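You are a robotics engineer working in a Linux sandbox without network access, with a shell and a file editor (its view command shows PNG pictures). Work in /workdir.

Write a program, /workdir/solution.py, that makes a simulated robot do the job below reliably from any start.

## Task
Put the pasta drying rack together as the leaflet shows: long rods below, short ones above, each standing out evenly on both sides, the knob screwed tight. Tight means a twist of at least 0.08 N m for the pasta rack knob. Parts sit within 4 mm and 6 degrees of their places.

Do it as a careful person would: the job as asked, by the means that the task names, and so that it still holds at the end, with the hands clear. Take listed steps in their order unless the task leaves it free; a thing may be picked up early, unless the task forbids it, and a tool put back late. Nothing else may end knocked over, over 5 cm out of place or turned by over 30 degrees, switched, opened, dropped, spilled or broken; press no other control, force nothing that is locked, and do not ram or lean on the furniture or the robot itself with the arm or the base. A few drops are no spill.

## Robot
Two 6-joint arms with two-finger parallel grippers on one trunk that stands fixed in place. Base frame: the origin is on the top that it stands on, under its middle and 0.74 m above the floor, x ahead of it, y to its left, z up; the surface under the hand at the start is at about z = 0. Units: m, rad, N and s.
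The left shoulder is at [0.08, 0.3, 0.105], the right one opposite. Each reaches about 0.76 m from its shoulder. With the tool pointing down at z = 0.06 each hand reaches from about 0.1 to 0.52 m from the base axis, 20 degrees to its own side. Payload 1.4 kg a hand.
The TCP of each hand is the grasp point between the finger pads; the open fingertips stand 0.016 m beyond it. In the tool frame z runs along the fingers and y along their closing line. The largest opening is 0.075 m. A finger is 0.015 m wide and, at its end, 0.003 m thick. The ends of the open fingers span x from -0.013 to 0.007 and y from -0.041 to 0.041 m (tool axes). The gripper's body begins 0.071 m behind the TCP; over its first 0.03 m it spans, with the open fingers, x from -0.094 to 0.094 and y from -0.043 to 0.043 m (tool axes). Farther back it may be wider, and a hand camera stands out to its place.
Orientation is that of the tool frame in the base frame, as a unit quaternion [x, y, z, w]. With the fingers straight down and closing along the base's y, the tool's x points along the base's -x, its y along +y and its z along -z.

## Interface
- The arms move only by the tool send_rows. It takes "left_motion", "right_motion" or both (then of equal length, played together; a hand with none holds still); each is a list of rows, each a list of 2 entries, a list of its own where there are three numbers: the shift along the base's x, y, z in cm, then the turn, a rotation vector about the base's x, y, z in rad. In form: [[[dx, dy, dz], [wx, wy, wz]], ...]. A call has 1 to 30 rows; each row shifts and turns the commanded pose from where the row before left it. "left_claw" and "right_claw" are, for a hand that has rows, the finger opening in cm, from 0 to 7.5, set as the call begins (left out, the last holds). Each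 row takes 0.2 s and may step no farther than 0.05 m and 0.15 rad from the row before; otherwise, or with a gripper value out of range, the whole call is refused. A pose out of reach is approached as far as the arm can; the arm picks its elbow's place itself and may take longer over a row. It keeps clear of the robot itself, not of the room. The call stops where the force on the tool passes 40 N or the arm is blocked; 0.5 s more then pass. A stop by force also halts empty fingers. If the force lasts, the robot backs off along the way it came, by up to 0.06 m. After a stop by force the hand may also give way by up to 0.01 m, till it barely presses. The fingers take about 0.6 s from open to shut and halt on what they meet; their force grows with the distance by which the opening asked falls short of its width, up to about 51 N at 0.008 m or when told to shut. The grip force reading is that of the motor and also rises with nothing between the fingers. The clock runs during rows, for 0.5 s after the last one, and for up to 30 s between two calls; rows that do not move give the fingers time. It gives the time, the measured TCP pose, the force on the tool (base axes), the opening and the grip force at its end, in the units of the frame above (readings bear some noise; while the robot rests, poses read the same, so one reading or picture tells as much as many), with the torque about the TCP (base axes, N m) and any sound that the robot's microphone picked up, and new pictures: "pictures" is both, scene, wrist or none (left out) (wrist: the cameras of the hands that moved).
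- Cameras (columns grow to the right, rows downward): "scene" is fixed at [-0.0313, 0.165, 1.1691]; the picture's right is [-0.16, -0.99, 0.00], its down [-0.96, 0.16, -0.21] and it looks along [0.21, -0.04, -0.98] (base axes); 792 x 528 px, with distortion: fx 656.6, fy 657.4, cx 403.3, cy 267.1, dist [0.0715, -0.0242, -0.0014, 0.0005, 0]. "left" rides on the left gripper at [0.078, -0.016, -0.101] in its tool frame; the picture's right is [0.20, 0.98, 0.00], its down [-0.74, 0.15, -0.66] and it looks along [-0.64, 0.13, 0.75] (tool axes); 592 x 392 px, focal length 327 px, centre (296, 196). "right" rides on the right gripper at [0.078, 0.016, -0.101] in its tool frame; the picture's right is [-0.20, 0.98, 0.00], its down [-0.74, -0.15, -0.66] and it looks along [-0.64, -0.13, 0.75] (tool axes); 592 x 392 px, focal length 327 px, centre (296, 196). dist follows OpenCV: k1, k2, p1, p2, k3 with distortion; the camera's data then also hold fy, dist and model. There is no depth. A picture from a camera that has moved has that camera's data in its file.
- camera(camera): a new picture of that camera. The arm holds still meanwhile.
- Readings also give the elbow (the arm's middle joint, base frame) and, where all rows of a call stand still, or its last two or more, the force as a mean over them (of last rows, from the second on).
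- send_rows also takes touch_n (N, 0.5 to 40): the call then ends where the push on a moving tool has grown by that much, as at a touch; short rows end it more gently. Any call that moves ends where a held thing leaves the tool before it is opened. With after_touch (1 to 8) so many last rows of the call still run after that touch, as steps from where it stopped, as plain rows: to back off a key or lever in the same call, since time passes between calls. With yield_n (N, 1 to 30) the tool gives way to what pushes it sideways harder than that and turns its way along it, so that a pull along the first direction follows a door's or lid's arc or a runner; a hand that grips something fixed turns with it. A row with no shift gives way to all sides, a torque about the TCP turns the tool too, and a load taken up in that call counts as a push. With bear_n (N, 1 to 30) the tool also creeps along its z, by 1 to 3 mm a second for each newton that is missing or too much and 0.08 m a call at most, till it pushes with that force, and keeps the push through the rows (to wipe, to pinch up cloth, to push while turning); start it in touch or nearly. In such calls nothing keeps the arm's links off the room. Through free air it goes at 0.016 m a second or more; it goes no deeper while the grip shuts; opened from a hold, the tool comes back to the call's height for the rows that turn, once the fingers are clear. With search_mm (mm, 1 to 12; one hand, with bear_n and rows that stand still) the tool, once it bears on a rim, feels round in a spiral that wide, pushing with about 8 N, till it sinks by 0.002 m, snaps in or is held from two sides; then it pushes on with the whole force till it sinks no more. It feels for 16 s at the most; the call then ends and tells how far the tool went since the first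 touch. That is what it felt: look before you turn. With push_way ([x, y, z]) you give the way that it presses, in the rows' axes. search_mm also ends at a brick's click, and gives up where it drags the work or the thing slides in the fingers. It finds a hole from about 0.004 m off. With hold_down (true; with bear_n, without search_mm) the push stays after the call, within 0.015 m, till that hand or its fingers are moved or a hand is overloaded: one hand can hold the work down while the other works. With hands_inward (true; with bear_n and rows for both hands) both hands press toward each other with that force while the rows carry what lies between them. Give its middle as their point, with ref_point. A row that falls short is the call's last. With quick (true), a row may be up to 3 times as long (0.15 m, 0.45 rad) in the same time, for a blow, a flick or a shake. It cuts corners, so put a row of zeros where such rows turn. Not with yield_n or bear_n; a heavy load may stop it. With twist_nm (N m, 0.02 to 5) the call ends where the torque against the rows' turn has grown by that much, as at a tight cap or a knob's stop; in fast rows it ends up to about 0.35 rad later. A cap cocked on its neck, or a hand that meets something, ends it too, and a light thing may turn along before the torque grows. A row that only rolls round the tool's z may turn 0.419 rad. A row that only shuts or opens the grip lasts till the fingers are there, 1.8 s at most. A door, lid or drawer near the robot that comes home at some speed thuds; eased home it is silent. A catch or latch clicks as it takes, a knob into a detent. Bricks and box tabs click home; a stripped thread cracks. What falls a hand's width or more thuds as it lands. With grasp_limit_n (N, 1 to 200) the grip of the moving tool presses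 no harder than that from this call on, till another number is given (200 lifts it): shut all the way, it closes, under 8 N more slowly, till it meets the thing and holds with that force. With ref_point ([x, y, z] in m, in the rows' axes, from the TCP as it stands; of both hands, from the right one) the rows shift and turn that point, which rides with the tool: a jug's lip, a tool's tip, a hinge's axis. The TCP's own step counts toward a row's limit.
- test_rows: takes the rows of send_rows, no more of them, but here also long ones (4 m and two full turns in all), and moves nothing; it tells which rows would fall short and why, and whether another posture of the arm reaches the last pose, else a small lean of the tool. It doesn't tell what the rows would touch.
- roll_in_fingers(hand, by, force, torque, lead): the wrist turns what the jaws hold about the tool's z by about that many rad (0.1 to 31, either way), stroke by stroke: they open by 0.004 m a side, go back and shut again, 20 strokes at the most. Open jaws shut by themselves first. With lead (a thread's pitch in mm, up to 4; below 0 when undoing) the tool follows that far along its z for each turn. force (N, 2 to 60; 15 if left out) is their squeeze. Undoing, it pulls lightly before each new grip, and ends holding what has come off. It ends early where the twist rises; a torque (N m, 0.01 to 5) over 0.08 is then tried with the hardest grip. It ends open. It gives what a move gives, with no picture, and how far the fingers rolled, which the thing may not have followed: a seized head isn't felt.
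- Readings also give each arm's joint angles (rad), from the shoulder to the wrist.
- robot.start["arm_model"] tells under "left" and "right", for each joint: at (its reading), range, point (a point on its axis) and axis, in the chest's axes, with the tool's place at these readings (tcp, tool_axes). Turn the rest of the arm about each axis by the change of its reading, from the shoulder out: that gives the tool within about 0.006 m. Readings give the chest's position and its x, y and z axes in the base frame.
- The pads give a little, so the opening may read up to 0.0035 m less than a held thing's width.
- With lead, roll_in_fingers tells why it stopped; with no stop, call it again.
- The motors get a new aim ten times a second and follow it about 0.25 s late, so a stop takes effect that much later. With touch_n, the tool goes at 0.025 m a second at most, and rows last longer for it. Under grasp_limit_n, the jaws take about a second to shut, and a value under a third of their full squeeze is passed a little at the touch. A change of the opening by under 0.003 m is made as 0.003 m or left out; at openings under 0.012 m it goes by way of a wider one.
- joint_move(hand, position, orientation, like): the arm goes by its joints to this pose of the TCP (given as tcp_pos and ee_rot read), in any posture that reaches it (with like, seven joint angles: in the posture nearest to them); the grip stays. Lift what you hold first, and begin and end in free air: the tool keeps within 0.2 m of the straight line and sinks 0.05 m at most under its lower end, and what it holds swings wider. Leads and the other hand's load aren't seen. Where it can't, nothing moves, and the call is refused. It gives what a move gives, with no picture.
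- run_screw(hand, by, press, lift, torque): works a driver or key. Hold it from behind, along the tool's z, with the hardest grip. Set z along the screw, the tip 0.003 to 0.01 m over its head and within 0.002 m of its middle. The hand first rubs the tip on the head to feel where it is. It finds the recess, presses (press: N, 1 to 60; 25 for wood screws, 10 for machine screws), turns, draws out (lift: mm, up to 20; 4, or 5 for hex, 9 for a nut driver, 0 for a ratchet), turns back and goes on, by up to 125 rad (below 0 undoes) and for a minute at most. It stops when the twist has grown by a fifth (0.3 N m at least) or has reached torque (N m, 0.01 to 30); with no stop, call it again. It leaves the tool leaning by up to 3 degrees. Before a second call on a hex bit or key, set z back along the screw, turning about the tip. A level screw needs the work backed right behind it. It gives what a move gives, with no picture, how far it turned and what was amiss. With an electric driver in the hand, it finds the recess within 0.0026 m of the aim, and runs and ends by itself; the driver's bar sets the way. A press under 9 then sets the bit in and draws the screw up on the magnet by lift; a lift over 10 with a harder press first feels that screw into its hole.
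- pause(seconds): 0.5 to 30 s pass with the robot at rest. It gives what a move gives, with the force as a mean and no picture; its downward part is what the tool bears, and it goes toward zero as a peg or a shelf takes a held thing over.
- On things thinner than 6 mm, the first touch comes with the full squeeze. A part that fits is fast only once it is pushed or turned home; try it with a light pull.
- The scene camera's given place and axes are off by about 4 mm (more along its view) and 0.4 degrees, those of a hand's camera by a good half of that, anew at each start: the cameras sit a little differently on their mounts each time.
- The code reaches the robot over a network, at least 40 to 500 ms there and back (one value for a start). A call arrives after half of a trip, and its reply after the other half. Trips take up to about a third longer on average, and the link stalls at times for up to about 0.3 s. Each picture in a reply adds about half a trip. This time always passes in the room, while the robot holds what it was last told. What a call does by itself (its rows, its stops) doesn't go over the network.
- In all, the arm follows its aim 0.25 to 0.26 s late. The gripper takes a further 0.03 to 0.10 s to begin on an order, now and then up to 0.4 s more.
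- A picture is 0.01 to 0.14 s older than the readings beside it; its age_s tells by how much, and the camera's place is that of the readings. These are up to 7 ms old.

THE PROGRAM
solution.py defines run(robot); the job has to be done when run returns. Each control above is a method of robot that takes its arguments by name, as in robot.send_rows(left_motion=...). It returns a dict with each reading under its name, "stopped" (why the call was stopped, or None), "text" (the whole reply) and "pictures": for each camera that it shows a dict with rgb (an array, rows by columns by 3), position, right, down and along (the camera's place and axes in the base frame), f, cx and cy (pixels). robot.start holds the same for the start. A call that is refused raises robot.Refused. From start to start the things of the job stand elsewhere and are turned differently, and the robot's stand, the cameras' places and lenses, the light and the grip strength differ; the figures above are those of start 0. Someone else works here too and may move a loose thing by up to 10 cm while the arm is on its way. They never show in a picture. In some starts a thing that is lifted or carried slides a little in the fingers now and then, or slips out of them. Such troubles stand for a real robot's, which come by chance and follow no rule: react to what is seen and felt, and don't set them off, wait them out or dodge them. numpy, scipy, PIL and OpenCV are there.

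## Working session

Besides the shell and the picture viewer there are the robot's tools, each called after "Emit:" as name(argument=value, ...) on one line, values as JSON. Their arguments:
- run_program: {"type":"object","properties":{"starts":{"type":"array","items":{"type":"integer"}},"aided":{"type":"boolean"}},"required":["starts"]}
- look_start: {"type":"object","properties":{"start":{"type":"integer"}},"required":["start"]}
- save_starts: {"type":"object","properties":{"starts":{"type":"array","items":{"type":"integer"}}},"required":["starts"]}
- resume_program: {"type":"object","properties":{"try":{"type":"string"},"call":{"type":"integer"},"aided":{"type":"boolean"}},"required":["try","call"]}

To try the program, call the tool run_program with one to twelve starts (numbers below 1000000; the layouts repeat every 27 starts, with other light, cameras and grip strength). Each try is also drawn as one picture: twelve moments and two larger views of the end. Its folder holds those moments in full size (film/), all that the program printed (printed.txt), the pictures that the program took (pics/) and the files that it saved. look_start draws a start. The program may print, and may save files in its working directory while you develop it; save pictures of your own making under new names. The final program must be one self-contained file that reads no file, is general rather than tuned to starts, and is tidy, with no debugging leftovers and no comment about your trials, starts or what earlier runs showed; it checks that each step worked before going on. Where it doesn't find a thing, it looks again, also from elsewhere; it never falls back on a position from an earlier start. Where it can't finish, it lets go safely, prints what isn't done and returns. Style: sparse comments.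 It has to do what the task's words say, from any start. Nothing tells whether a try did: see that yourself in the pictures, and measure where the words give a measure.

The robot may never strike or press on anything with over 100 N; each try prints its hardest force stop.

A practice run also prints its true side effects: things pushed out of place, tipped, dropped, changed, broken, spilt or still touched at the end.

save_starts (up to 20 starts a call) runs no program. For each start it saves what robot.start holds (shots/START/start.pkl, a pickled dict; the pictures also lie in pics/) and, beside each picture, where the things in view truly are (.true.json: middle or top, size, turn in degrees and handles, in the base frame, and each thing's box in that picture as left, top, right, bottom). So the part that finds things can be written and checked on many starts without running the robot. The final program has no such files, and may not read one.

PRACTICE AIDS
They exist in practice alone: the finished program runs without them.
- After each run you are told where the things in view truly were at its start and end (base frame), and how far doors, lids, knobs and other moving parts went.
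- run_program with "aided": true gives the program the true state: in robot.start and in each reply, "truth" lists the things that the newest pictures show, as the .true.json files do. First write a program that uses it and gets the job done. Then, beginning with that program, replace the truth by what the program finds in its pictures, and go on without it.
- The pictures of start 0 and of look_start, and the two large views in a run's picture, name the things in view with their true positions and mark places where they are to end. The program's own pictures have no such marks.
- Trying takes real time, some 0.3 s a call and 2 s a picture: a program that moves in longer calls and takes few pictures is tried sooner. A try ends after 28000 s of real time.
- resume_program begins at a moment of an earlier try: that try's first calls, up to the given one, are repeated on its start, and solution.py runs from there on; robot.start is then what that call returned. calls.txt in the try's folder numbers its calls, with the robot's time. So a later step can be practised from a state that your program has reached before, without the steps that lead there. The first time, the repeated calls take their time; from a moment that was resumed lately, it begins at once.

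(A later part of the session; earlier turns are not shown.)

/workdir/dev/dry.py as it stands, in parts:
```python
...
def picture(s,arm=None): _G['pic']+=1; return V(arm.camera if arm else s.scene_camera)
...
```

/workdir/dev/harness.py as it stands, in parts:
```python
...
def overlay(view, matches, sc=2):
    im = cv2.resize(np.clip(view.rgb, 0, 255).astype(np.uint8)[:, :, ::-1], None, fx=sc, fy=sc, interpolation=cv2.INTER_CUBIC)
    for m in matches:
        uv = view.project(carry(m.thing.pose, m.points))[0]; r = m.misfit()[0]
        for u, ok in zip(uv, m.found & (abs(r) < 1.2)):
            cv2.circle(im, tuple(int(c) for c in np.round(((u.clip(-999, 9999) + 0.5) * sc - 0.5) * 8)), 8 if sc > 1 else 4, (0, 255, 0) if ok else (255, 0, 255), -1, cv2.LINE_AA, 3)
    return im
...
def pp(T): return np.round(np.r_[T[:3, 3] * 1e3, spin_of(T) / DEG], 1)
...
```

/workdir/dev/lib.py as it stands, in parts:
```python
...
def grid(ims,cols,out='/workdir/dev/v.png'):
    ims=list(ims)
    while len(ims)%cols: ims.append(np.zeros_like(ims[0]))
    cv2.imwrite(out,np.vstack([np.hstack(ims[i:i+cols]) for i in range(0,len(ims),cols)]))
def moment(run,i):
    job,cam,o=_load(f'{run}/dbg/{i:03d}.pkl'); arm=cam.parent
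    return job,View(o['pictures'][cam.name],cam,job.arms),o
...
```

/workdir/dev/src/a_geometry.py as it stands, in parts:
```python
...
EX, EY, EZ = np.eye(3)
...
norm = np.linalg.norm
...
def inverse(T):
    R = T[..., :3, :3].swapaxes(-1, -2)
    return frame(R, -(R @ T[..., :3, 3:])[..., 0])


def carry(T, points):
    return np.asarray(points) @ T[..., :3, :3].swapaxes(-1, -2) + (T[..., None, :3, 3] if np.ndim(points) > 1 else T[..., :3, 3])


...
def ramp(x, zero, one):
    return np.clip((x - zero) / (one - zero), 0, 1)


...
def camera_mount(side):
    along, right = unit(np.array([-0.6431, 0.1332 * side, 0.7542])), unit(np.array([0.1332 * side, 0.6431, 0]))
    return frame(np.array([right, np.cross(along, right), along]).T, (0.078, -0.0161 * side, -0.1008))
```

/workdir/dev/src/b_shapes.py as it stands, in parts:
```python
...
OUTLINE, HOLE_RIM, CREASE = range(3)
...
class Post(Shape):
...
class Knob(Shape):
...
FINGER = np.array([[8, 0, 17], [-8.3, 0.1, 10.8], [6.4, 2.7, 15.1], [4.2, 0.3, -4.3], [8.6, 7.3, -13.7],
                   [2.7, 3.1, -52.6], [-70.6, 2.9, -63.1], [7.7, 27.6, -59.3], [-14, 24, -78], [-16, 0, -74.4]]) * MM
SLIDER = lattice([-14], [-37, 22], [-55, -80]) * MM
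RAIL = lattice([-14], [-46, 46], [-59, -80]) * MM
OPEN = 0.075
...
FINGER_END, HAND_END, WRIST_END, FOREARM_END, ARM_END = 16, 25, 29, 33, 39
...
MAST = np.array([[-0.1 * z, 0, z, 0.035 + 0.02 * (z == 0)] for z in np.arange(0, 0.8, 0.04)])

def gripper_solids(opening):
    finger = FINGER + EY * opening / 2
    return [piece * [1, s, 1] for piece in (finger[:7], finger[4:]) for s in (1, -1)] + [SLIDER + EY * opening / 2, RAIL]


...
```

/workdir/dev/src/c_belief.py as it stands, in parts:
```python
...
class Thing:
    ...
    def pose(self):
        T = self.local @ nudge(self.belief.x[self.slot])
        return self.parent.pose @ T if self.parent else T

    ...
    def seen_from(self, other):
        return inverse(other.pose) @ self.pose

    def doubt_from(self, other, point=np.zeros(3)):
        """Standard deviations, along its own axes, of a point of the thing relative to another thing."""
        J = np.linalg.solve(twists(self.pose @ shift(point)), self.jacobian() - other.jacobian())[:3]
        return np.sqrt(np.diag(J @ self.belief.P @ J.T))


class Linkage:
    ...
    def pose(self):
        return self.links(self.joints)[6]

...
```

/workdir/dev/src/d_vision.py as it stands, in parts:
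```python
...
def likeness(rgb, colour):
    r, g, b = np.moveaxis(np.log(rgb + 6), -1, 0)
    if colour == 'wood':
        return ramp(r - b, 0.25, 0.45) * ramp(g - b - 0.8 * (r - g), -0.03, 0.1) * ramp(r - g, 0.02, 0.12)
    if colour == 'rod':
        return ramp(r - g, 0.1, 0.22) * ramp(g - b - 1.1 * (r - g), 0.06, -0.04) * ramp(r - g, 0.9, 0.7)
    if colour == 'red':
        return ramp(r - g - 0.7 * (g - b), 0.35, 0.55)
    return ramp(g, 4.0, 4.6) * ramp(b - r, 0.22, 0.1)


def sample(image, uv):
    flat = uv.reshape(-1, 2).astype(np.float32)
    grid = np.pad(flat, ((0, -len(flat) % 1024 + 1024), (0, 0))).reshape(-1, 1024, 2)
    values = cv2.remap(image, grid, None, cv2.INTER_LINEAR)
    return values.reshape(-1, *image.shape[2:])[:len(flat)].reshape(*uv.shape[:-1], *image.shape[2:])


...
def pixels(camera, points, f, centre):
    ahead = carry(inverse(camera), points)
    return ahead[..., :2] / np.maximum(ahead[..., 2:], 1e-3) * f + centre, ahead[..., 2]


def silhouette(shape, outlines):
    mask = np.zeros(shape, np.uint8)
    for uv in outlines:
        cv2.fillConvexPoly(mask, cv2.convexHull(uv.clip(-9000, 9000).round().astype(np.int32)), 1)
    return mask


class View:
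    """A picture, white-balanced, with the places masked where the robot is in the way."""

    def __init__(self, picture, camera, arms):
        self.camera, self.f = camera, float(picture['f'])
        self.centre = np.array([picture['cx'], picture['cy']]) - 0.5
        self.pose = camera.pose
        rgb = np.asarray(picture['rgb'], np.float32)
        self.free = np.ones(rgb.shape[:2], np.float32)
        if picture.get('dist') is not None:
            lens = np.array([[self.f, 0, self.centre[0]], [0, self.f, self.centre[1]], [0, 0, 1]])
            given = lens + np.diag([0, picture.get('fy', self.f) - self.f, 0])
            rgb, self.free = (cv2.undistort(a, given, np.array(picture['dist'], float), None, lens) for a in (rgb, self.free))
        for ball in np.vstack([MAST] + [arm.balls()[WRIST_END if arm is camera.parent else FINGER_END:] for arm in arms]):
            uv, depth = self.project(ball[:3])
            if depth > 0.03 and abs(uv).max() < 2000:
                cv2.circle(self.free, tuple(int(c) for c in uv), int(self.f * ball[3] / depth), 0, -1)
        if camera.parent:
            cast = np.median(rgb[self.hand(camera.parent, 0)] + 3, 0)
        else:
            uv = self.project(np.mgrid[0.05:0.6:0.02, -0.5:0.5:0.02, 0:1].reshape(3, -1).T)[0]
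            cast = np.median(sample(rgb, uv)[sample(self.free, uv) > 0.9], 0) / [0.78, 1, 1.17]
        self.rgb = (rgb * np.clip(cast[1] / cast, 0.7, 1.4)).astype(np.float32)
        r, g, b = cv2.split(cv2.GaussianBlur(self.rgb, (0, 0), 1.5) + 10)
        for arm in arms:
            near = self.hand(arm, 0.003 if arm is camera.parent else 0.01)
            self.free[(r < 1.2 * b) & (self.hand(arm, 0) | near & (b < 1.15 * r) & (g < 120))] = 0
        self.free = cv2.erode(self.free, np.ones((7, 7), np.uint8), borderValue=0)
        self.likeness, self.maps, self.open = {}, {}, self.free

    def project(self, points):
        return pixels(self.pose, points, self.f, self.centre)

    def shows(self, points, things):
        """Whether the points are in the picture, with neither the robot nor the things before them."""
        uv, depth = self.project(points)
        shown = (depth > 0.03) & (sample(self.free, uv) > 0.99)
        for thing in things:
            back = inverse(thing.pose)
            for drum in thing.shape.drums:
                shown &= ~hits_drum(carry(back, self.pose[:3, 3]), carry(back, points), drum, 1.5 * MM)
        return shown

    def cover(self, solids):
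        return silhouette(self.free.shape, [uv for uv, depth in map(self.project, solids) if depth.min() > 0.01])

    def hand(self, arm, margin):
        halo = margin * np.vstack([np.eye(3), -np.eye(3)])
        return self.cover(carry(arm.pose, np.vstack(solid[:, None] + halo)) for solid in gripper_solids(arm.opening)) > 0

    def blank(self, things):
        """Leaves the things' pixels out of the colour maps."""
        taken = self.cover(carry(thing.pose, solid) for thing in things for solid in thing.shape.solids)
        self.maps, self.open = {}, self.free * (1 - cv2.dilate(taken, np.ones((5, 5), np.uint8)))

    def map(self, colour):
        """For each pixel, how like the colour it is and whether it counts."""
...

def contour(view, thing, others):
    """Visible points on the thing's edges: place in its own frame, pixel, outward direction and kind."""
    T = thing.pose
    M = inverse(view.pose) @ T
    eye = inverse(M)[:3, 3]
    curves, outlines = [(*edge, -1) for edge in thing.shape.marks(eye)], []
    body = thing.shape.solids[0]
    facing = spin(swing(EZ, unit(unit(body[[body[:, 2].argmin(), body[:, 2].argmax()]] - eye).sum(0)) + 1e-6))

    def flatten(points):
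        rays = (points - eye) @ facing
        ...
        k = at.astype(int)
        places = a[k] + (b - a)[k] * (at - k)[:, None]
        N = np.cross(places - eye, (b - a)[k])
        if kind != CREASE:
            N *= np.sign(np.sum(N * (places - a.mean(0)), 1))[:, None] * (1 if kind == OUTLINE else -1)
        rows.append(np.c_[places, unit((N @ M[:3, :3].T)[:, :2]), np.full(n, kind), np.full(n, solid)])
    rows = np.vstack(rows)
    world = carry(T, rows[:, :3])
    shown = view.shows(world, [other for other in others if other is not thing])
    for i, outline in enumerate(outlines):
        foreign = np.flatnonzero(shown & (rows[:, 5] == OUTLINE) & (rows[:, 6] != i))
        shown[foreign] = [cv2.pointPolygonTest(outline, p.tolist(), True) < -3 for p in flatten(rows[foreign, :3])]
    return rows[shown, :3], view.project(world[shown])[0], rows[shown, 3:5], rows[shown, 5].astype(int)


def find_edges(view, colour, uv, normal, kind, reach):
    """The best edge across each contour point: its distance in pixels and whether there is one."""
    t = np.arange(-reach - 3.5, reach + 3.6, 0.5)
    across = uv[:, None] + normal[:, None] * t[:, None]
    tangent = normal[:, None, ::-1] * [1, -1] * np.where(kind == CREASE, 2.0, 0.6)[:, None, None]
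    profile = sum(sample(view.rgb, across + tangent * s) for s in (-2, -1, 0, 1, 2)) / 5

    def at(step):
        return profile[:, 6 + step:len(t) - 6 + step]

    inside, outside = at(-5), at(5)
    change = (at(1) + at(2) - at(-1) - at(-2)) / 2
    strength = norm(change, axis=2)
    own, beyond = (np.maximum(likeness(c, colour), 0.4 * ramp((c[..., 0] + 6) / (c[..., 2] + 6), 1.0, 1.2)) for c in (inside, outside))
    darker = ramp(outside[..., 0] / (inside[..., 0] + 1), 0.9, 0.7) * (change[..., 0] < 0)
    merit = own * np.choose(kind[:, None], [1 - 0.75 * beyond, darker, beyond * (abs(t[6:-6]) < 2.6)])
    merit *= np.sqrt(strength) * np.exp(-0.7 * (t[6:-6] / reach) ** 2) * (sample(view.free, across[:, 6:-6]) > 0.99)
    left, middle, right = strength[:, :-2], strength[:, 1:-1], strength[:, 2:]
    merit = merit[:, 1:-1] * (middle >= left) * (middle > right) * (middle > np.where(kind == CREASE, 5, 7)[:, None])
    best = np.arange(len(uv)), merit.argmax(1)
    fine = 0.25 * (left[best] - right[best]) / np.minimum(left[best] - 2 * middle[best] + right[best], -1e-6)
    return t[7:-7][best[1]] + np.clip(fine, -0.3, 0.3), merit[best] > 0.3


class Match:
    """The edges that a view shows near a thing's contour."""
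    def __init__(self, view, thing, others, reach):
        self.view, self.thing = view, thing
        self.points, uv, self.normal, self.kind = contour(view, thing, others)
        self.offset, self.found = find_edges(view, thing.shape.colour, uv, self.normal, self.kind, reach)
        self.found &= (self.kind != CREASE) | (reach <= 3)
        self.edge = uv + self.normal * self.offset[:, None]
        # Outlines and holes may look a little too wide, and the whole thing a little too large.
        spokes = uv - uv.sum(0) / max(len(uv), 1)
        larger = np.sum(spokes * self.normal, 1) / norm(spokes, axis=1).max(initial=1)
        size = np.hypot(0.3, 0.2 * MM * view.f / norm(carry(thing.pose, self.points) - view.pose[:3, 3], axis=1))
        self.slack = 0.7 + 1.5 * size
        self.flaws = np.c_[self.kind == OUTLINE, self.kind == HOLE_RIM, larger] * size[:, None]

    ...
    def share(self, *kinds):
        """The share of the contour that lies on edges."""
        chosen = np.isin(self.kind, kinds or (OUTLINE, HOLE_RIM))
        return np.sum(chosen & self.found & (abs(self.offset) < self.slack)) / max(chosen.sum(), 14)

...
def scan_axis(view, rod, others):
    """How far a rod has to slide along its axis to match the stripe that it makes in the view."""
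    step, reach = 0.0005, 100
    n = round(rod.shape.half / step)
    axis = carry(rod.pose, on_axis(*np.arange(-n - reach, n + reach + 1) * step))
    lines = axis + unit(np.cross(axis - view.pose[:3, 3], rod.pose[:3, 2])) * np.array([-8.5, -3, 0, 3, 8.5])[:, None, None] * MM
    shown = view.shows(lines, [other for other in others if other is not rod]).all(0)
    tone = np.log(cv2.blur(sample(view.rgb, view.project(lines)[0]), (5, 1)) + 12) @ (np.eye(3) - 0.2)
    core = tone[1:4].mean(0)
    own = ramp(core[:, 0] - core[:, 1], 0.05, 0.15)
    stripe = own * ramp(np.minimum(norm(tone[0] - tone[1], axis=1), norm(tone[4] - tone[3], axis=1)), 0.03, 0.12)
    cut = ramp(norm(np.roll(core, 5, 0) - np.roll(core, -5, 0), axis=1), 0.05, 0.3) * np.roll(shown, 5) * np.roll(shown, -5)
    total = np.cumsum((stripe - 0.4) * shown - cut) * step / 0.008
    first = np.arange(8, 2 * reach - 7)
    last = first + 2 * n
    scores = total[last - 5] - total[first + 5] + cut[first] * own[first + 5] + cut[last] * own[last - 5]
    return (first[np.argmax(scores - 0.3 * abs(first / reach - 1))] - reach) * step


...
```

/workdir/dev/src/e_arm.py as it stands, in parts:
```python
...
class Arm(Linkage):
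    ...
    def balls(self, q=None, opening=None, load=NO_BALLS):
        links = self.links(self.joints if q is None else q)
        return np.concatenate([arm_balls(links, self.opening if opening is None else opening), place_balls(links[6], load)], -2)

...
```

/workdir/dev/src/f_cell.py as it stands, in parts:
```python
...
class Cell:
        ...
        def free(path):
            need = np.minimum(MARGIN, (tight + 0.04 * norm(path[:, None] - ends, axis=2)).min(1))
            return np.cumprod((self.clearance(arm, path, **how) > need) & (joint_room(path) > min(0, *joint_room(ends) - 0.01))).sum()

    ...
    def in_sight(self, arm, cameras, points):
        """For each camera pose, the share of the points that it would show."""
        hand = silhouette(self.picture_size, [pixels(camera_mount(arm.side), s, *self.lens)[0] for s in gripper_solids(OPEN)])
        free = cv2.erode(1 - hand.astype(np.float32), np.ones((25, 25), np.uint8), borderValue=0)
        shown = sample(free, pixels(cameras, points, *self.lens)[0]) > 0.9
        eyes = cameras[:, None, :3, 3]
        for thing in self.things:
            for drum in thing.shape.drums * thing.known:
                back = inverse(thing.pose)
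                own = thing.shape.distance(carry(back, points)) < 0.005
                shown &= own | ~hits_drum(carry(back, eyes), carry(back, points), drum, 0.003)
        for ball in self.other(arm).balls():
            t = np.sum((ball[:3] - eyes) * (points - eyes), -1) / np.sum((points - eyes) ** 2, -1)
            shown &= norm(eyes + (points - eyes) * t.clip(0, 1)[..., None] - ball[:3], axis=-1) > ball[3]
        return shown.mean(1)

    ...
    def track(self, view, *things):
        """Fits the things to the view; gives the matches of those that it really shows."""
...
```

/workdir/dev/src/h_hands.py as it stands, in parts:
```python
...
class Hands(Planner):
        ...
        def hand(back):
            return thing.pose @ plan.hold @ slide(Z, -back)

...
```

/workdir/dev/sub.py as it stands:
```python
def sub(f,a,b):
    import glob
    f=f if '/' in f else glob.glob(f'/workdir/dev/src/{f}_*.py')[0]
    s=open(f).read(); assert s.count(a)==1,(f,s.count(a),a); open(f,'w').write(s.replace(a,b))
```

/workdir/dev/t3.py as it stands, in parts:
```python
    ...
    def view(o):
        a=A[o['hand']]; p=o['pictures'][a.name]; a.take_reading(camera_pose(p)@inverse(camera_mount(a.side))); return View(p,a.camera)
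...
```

View /workdir/dev/v.png

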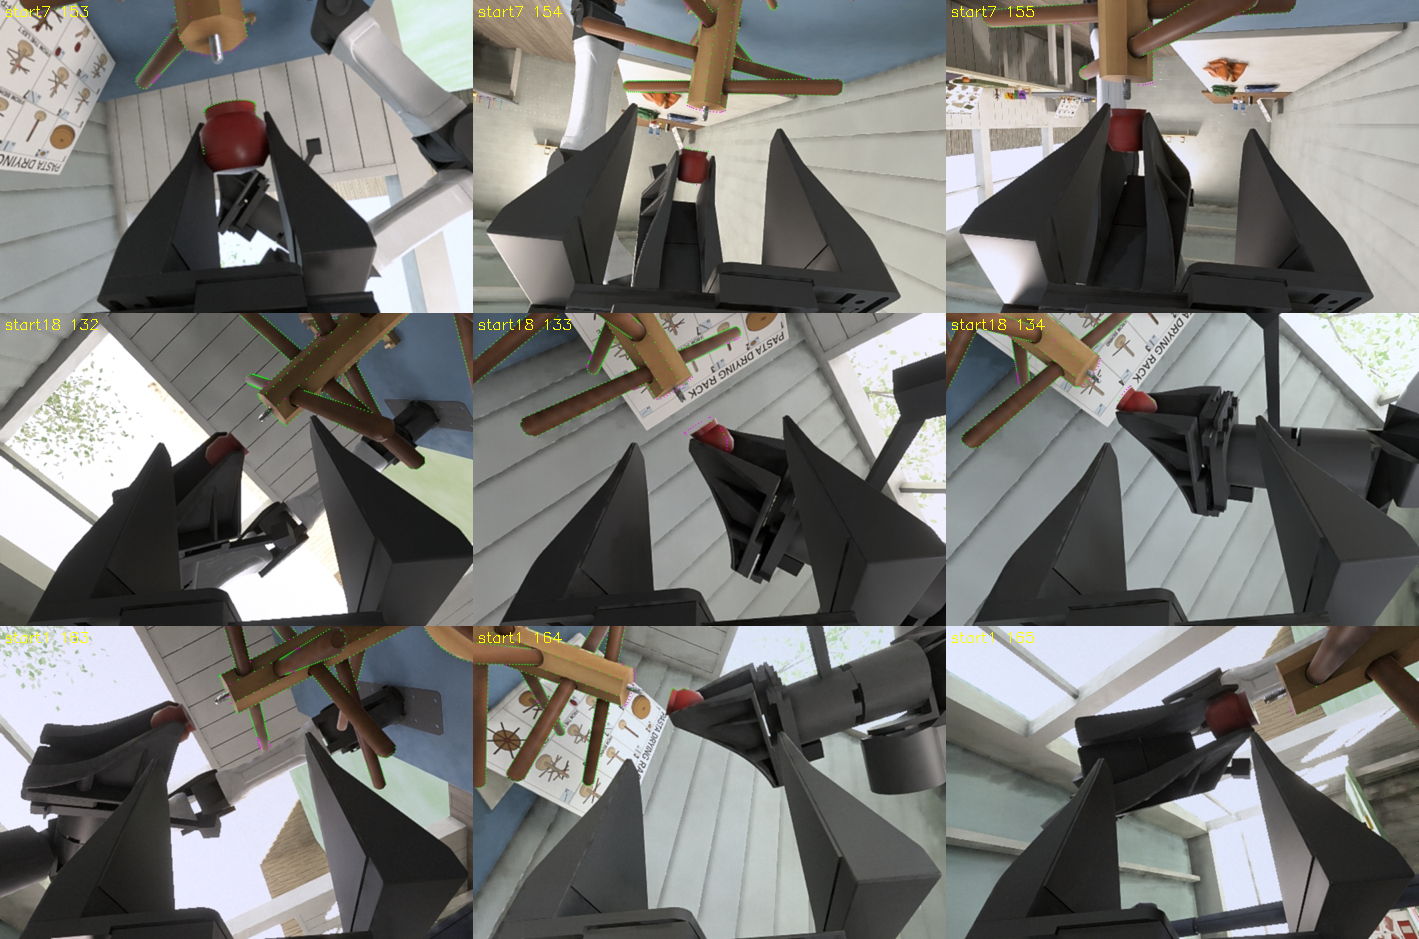

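```bash
cd /workdir && cp -r dev/src dev/src_v2 && cat > /tmp/e.py <<'EOF'
exec(open('/workdir/dev/sub.py').read())
sub('b','''def gripper_solids(opening):
    finger = FINGER + EY * opening / 2
    return [piece * [1, s, 1] for piece in (finger[:7], finger[4:]) for s in (1, -1)] + [SLIDER + EY * opening / 2, RAIL]''','''def gripper_solids(opening, sides=(1, -1)):
    finger = FINGER + EY * opening / 2
    return [piece * [1, s, 1] for piece in (finger[:7], finger[4:]) for s in sides] + [SLIDER + EY * opening / 2, RAIL]''')
sub('d','''        r, g, b = cv2.split(cv2.GaussianBlur(self.rgb, (0, 0), 1.5) + 10)
        for arm in arms:
            near = self.hand(arm, 0.003 if arm is camera.parent else 0.01)
            self.free[(r < 1.2 * b) & (self.hand(arm, 0) | near & (b < 1.15 * r) & (g < 120))] = 0
        self.free = cv2.erode(self.free, np.ones((7, 7), np.uint8), borderValue=0)
''','''        r, g, b = cv2.split(cv2.GaussianBlur(self.rgb, (0, 0), 1.5) + 10)
        dark = (b < 1.15 * r) & (g < (min(1.7 * cast[1] + 22, 120) if camera.parent else 120))

        def past_hands(holder, rim):
            hands = [self.hand(arm, 0, holder) | dark & self.hand(arm, 0.003 if arm in (camera.parent, holder) else 0.01, holder)
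                     for arm in arms]
            return cv2.erode(self.free * ~(np.any(hands, 0) & (r < 1.2 * b)), np.ones((rim, rim), np.uint8), borderValue=0)

        self.free_for = {arm.held: past_hands(arm, 5) for arm in arms if arm.held}
        self.free = past_hands(None, 7)
''')
sub('d','''    def shows(self, points, things):
        """Whether the points are in the picture, with neither the robot nor the things before them."""
        uv, depth = self.project(points)
        shown = (depth > 0.03) & (sample(self.free, uv) > 0.99)
        for thing in things:
            back = inverse(thing.pose)
            for drum in thing.shape.drums:
''','''    def is_free(self, uv, thing):
        return sample(self.free_for.get(thing, self.free), uv) > 0.99

    def shows(self, points, thing, others):
        """Whether points of the thing are in the picture, with neither the robot nor other things before them."""
        uv, depth = self.project(points)
        shown = (depth > 0.03) & self.is_free(uv, thing)
        for other in others:
            back = inverse(other.pose)
            for drum in other.shape.drums * (other is not thing):
''')
sub('d','''    def hand(self, arm, margin):
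        halo = margin * np.vstack([np.eye(3), -np.eye(3)])
        return self.cover(carry(arm.pose, np.vstack(solid[:, None] + halo)) for solid in gripper_solids(arm.opening)) > 0
''','''    def hand(self, arm, margin, holder=None):
        """The hand's pixels. Of the holder's fingers, only one on the camera's side can hide what lies between them."""
        halo, T = margin * np.vstack([np.eye(3), -np.eye(3)]), arm.pose
        sides = [s for s in (1, -1) if arm is not holder or s * (inverse(T) @ self.pose)[1, 3] > arm.opening / 2]
        return self.cover(carry(T, np.vstack(solid[:, None] + halo)) for solid in gripper_solids(arm.opening, sides)) > 0
''')
sub('d','shown = view.shows(world, [other for other in others if other is not thing])','shown = view.shows(world, thing, others)')
sub('d','shown = view.shows(lines, [other for other in others if other is not rod]).all(0)','shown = view.shows(lines, rod, others).all(0)')
sub('d','def find_edges(view, colour, uv,','def find_edges(view, thing, uv,')
sub('d','''    own, beyond = (np.maximum(likeness(c, colour), 0.4 * ramp((c[..., 0] + 6) / (c[..., 2] + 6), 1.0, 1.2)) for c in (inside, outside))''','''    own, beyond = (np.maximum(likeness(c, thing.shape.colour), 0.4 * ramp((c[..., 0] + 6) / (c[..., 2] + 6), 1.0, 1.2))
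                   for c in (inside, outside))''')
sub('d','(sample(view.free, across[:, 6:-6]) > 0.99)','view.is_free(across[:, 6:-6], thing)')
sub('d','find_edges(view, thing.shape.colour, uv','find_edges(view, thing, uv')
EOF
python /tmp/e.py; cat > dev/t29.py <<'EOF'
exec(open('/workdir/dev/lib.py').read())
ims=[]
for a in sys.argv[1:]:
    r,i=a.split(':'); job,v,o=moment('runs/027_start'+r,int(i))
    for t in job.things:
        if t.name=='post': t.shape=Post()
        if t.name=='knob': t.shape=Knob()
    seen=job.track(v,job.knob,*job.rack)
    print(a,{t.name:(len(m.kind),round(m.share(OUTLINE),2)) for t,m in seen.items() if t in (job.knob,job.post)},np.round(job.knob.doubt_from(job.post)*1e3,2),pp(job.knob.seen_from(job.post)))
    ms=[Match(v,t,[x for x in job.things if x.known],2) for t in (job.knob,job.post)]
    sc=5; im=overlay(v,ms,sc); f=cv2.resize(v.free_for.get(job.knob,v.free),None,fx=sc,fy=sc,interpolation=cv2.INTER_NEAREST)
    im[...,0]=np.where(f<0.5,np.minimum(im[...,0].astype(int)+50,255),im[...,0])
    c=v.project(carry(job.knob.pose,-0.005*EZ))[0]*sc
    ims.append(cv2.getRectSubPix(im,(440,440),tuple(map(float,c))))
grid(ims,3)
EOF
python dev/t29.py 7:153 7:154 7:155 18:132 18:133 18:134 1:163 1:164 1:165
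```

```text
7:153 {'knob': (56, np.float64(0.84)), 'post': (30, np.float64(0.59))} [1.2  0.21 0.37] [ -0.3  -3.2 276.1   1.2   0.1 135.5]
7:154 {'knob': (28, np.float64(0.82)), 'post': (73, np.float64(0.77))} [4.13 1.09 0.56] [  1.5  -5.7 277.1   2.3   0.5 135.8]
7:155 {} [1.15 0.55 0.51] [  0.5  -0.6 254.9  -0.    0.2 135.1]
18:132 {'knob': (28, np.float64(0.61)), 'post': (83, np.float64(0.95))} [2.38 3.1  0.51] [  1.1   3.9 275.3   0.9   2.7 -14.7]
18:133 {'knob': (24, np.float64(0.62)), 'post': (53, np.float64(0.79))} [2.3  3.51 0.3 ] [  0.1   2.  275.2   5.6  -2.5 -16.1]
18:134 {'knob': (19, np.float64(0.95)), 'post': (48, np.float64(0.86))} [2.95 3.56 0.32] [  0.5   1.9 274.5  -0.    3.8 -14.5]
1:163 {'knob': (36, np.float64(1.0)), 'post': (90, np.float64(0.95))} [0.2  0.19 0.16] [ -1.1   0.6 275.9  -1.7  -0.1 -74.6]
1:164 {'knob': (16, np.float64(1.0)), 'post': (72, np.float64(0.77))} [0.29 0.21 0.18] [ -1.    0.3 275.8  -2.    0.1 -74.4]
1:165 {'post': (16, np.float64(0.8))} [0.51 0.41 0.39] [  0.2   0.5 257.8  -0.3  -0.2 -74.9]
```

View /workdir/dev/v.png

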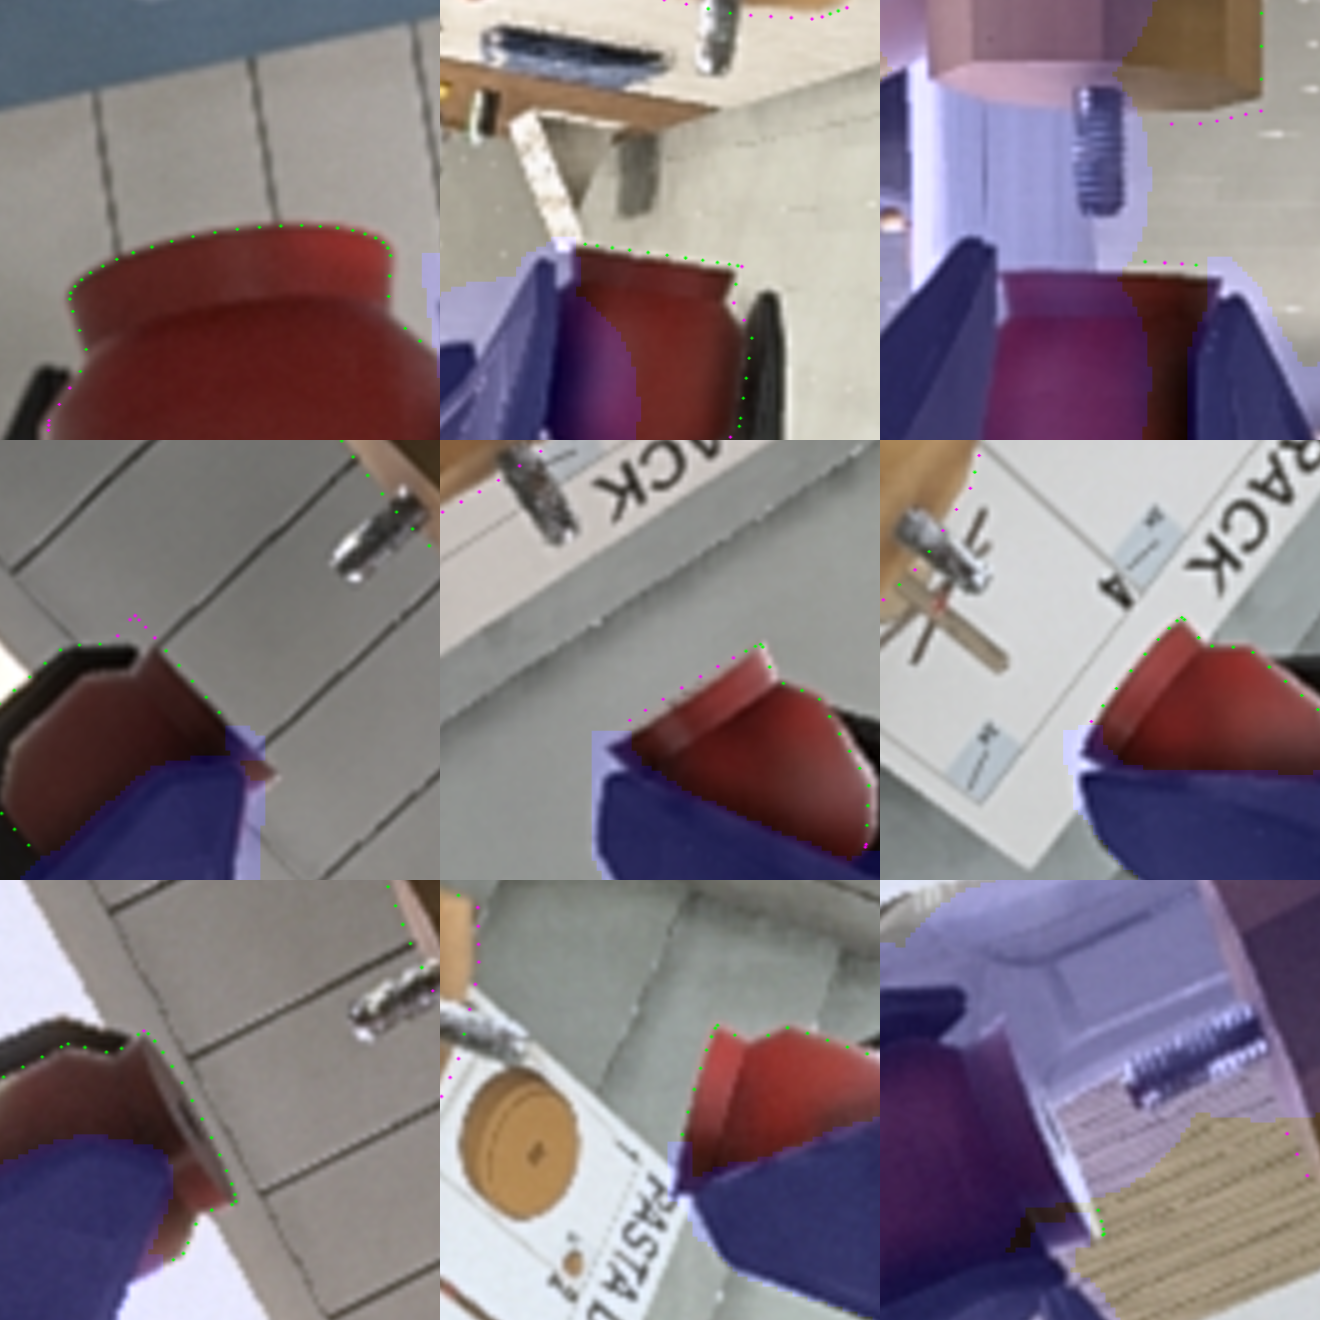

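```bash
cd /workdir && cp dev/src_v2/d_vision.py dev/src_v2/b_shapes.py dev/src/ && cat > /tmp/e.py <<'EOF'
exec(open('/workdir/dev/sub.py').read())
sub('d','''def silhouette(shape, outlines):
    mask = np.zeros(shape, np.uint8)
    for uv in outlines:
        cv2.fillConvexPoly(mask, cv2.convexHull(uv.clip(-9000, 9000).round().astype(np.int32)), 1)
    return mask


class View:
    """A picture, white-balanced, with the places masked where the robot is in the way."""
''','''def paint(image, outlines, values=itertools.repeat(0)):
    for uv, value in zip(outlines, values):
        cv2.fillConvexPoly(image, cv2.convexHull(uv.clip(-9000, 9000).round().astype(np.int32)), float(value))
    return image


def shrink(image, width):
    return cv2.erode(image, np.ones((width, width), np.uint8), borderValue=0)


class View:
    """A picture, white-balanced, and for each pixel how far it sees before the robot is in the way."""

    FAR = 9
''')
sub('d','''        self.free = np.ones(rgb.shape[:2], np.float32)
''','''        self.size, valid = rgb.shape[:2], np.ones(rgb.shape[:2], np.float32)
''')
sub('d','rgb, self.free = (cv2.undistort(a, given, np.array(picture[\'dist\'], float), None, lens) for a in (rgb, self.free))','''rgb, valid = (cv2.undistort(a, given, np.array(picture['dist'], float), None, lens) for a in (rgb, valid))
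        sight = np.float32(self.FAR * (valid > 0.99))''')
sub('d','''        for ball in np.vstack([MAST] + [arm.balls()[WRIST_END if arm is camera.parent else FINGER_END:] for arm in arms]):
            uv, depth = self.project(ball[:3])
            if depth > 0.03 and abs(uv).max() < 2000:
                cv2.circle(self.free, tuple(int(c) for c in uv), int(self.f * ball[3] / depth), 0, -1)
''','''        balls = np.vstack([MAST] + [arm.balls()[WRIST_END if arm is camera.parent else FINGER_END:] for arm in arms])
        for uv, depth, radius in sorted(zip(*self.project(balls[:, :3]), balls[:, 3]), key=lambda disc: -disc[1]):
            if depth > 0.03 and abs(uv).max() < 2000:
                cv2.circle(sight, tuple(int(c) for c in uv), int(self.f * radius / depth), depth, -1)
''')
sub('d','rgb[self.hand(camera.parent, 0)]','rgb[self.hand(camera.parent, 0) < self.FAR]')
sub('d','[sample(self.free, uv) > 0.9]','[sample(sight, uv) > 0.9 * self.FAR]')
sub('d','''        for arm in arms:
            near = self.hand(arm, 0.003 if arm is camera.parent else 0.01)
            self.free[(r < 1.2 * b) & (self.hand(arm, 0) | near & (b < 1.15 * r) & (g < 120))] = 0
        self.free = cv2.erode(self.free, np.ones((7, 7), np.uint8), borderValue=0)
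''','''        dark = (b < 1.15 * r) & (g < (min(1.7 * cast[1] + 25, 120) if camera.parent else 120))
        for arm in arms:
            hand = np.where(dark, self.hand(arm, 0.003 if arm is camera.parent else 0.007), self.hand(arm, 0))
            sight = np.where(r < 1.2 * b, np.minimum(sight, hand), sight)
        self.sight = shrink(sight, 7)
        self.free = np.float32(self.sight == self.FAR)
''')
sub('d','(sample(self.free, uv) > 0.99)','(sample(self.sight, uv, cv2.INTER_NEAREST) > depth)')
sub('d','''    def cover(self, solids):
        return silhouette(self.free.shape, [uv for uv, depth in map(self.project, solids) if depth.min() > 0.01])

    def hand(self, arm, margin):
        halo = margin * np.vstack([np.eye(3), -np.eye(3)])
        return self.cover(carry(arm.pose, np.vstack(solid[:, None] + halo)) for solid in gripper_solids(arm.opening)) > 0
''','''    def hand(self, arm, margin):
        """The depth of the hand for each pixel. A finger that turns its pad to the camera lies behind what it holds."""
        halo, T = margin * np.vstack([np.eye(3), -np.eye(3)]), arm.pose
        aside, pieces = (inverse(T) @ self.pose)[1, 3], []
        for side, solid in itertools.zip_longest((1, -1), gripper_solids(arm.opening)):
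            uv, depth = self.project(carry(T, np.vstack(solid[:, None] + halo)))
            if depth.min() > 0.01:
                pieces.append((uv, self.project(T[:3, 3])[1] + 0.025 if side and side * aside < arm.opening / 2 else depth.min()))
        pieces.sort(key=lambda piece: -piece[1])
        return paint(np.full(self.size, self.FAR, np.float32), [uv for uv, _ in pieces], [depth for _, depth in pieces])
''')
sub('d','''        taken = self.cover(carry(thing.pose, solid) for thing in things for solid in thing.shape.solids)
        self.maps, self.open = {}, self.free * (1 - cv2.dilate(taken, np.ones((5, 5), np.uint8)))
''','''        solids = [self.project(carry(thing.pose, solid)) for thing in things for solid in thing.shape.solids]
        rest = paint(np.ones(self.size, np.float32), [uv for uv, depth in solids if depth.min() > 0.01])
        self.maps, self.open = {}, self.free * shrink(rest, 5)
''')
sub('d','def sample(image, uv):','def sample(image, uv, how=cv2.INTER_LINEAR):')
sub('d','None, cv2.INTER_LINEAR)','None, how)')
sub('d','def find_edges(view, colour, uv, normal, kind, reach):\n    """The best edge across each contour point: its distance in pixels and whether there is one."""\n','def find_edges(view, colour, points, normal, kind, reach):\n    """The best edge across each contour point: its distance in pixels and whether there is one."""\n    uv, depth = view.project(points)\n')
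sub('d','''np.exp(-0.7 * (t[6:-6] / reach) ** 2) * (sample(view.free, across[:, 6:-6]) > 0.99)''','''np.exp(-0.7 * (t[6:-6] / reach) ** 2)
    merit *= sample(view.sight, across[:, 6:-6], cv2.INTER_NEAREST) > depth[:, None]''')
sub('d','find_edges(view, thing.shape.colour, uv,','find_edges(view, thing.shape.colour, world,')
sub('d','''contour(view, thing, others)
        self.offset''','''contour(view, thing, others)
        world = carry(thing.pose, self.points)
        self.offset''')
sub('d','norm(carry(thing.pose, self.points) - view.pose[:3, 3], axis=1))','norm(world - view.pose[:3, 3], axis=1))')
sub('d','''    own, beyond = (np.maximum(likeness(c, colour), 0.4 * ramp((c[..., 0] + 6) / (c[..., 2] + 6), 1.0, 1.2)) for c in (inside, outside))''','''    own, beyond = (np.maximum(likeness(c, colour), 0.4 * likeness(c, 'warm')) for c in (inside, outside))''')
sub('d','''    return ramp(g, 4.0, 4.6)''','''    if colour == 'warm':
        return ramp(r - b, 0, 0.18) * ramp(r - g, 0, 0.07)
    return ramp(g, 4.0, 4.6)''')
sub('f','''        hand = silhouette(self.picture_size, [pixels(camera_mount(arm.side), s, *self.lens)[0] for s in gripper_solids(OPEN)])
        free = cv2.erode(1 - hand.astype(np.float32), np.ones((25, 25), np.uint8), borderValue=0)
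''','''        hand = [pixels(camera_mount(arm.side), solid, *self.lens)[0] for solid in gripper_solids(OPEN)]
        free = shrink(paint(np.ones(self.picture_size, np.float32), hand), 25)
''')
sub('/workdir/dev/t29.py',"f=cv2.resize(v.free_for.get(job.knob,v.free),","f=cv2.resize(np.float32(v.sight>v.project(job.knob.pose[:3,3])[1]),")
EOF
python /tmp/e.py; python dev/t29.py 7:153 7:154 7:155 18:132 18:133 18:134 1:163 1:164 1:165
```

```text
7:153 {'knob': (82, np.float64(0.85)), 'post': (31, np.float64(0.61))} [1.24 0.2  0.26] [ -0.9  -2.3 275.   -1.8   1.7 135.1]
7:154 {'knob': (22, np.float64(0.95)), 'post': (73, np.float64(0.73))} [3.96 1.01 0.63] [  2.3  -6.5 276.8   2.2  -2.2 134.5]
7:155 {'knob': (16, np.float64(0.75)), 'post': (48, np.float64(0.53))} [1.08 0.55 0.2 ] [  1.   -1.2 255.6   0.3  -0.3 135.1]
18:132 {'knob': (26, np.float64(0.62)), 'post': (83, np.float64(0.93))} [2.47 3.17 0.52] [  0.9   4.3 275.4   0.6   2.9 -14.8]
18:133 {'knob': (22, np.float64(0.64)), 'post': (53, np.float64(0.79))} [2.3  3.54 0.41] [  1.9   2.9 275.9   3.1  -2.5 -16.2]
18:134 {'knob': (17, np.float64(1.0)), 'post': (49, np.float64(0.82))} [3.19 3.87 0.47] [  0.7   2.  274.4  -0.2   3.4 -14.2]
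1:163 {'knob': (29, np.float64(1.0)), 'post': (91, np.float64(0.92))} [0.2  0.19 0.16] [ -1.2   0.6 275.9  -1.9  -0.2 -74.8]
1:164 {'knob': (12, np.float64(0.86)), 'post': (72, np.float64(0.77))} [0.29 0.22 0.19] [ -1.1   0.3 275.8  -2.    0.  -74.4]
1:165 {'knob': (41, np.float64(0.66)), 'post': (47, np.float64(0.83))} [0.46 0.28 0.18] [  0.2   0.5 258.1   0.1  -0.2 -74. ]
```

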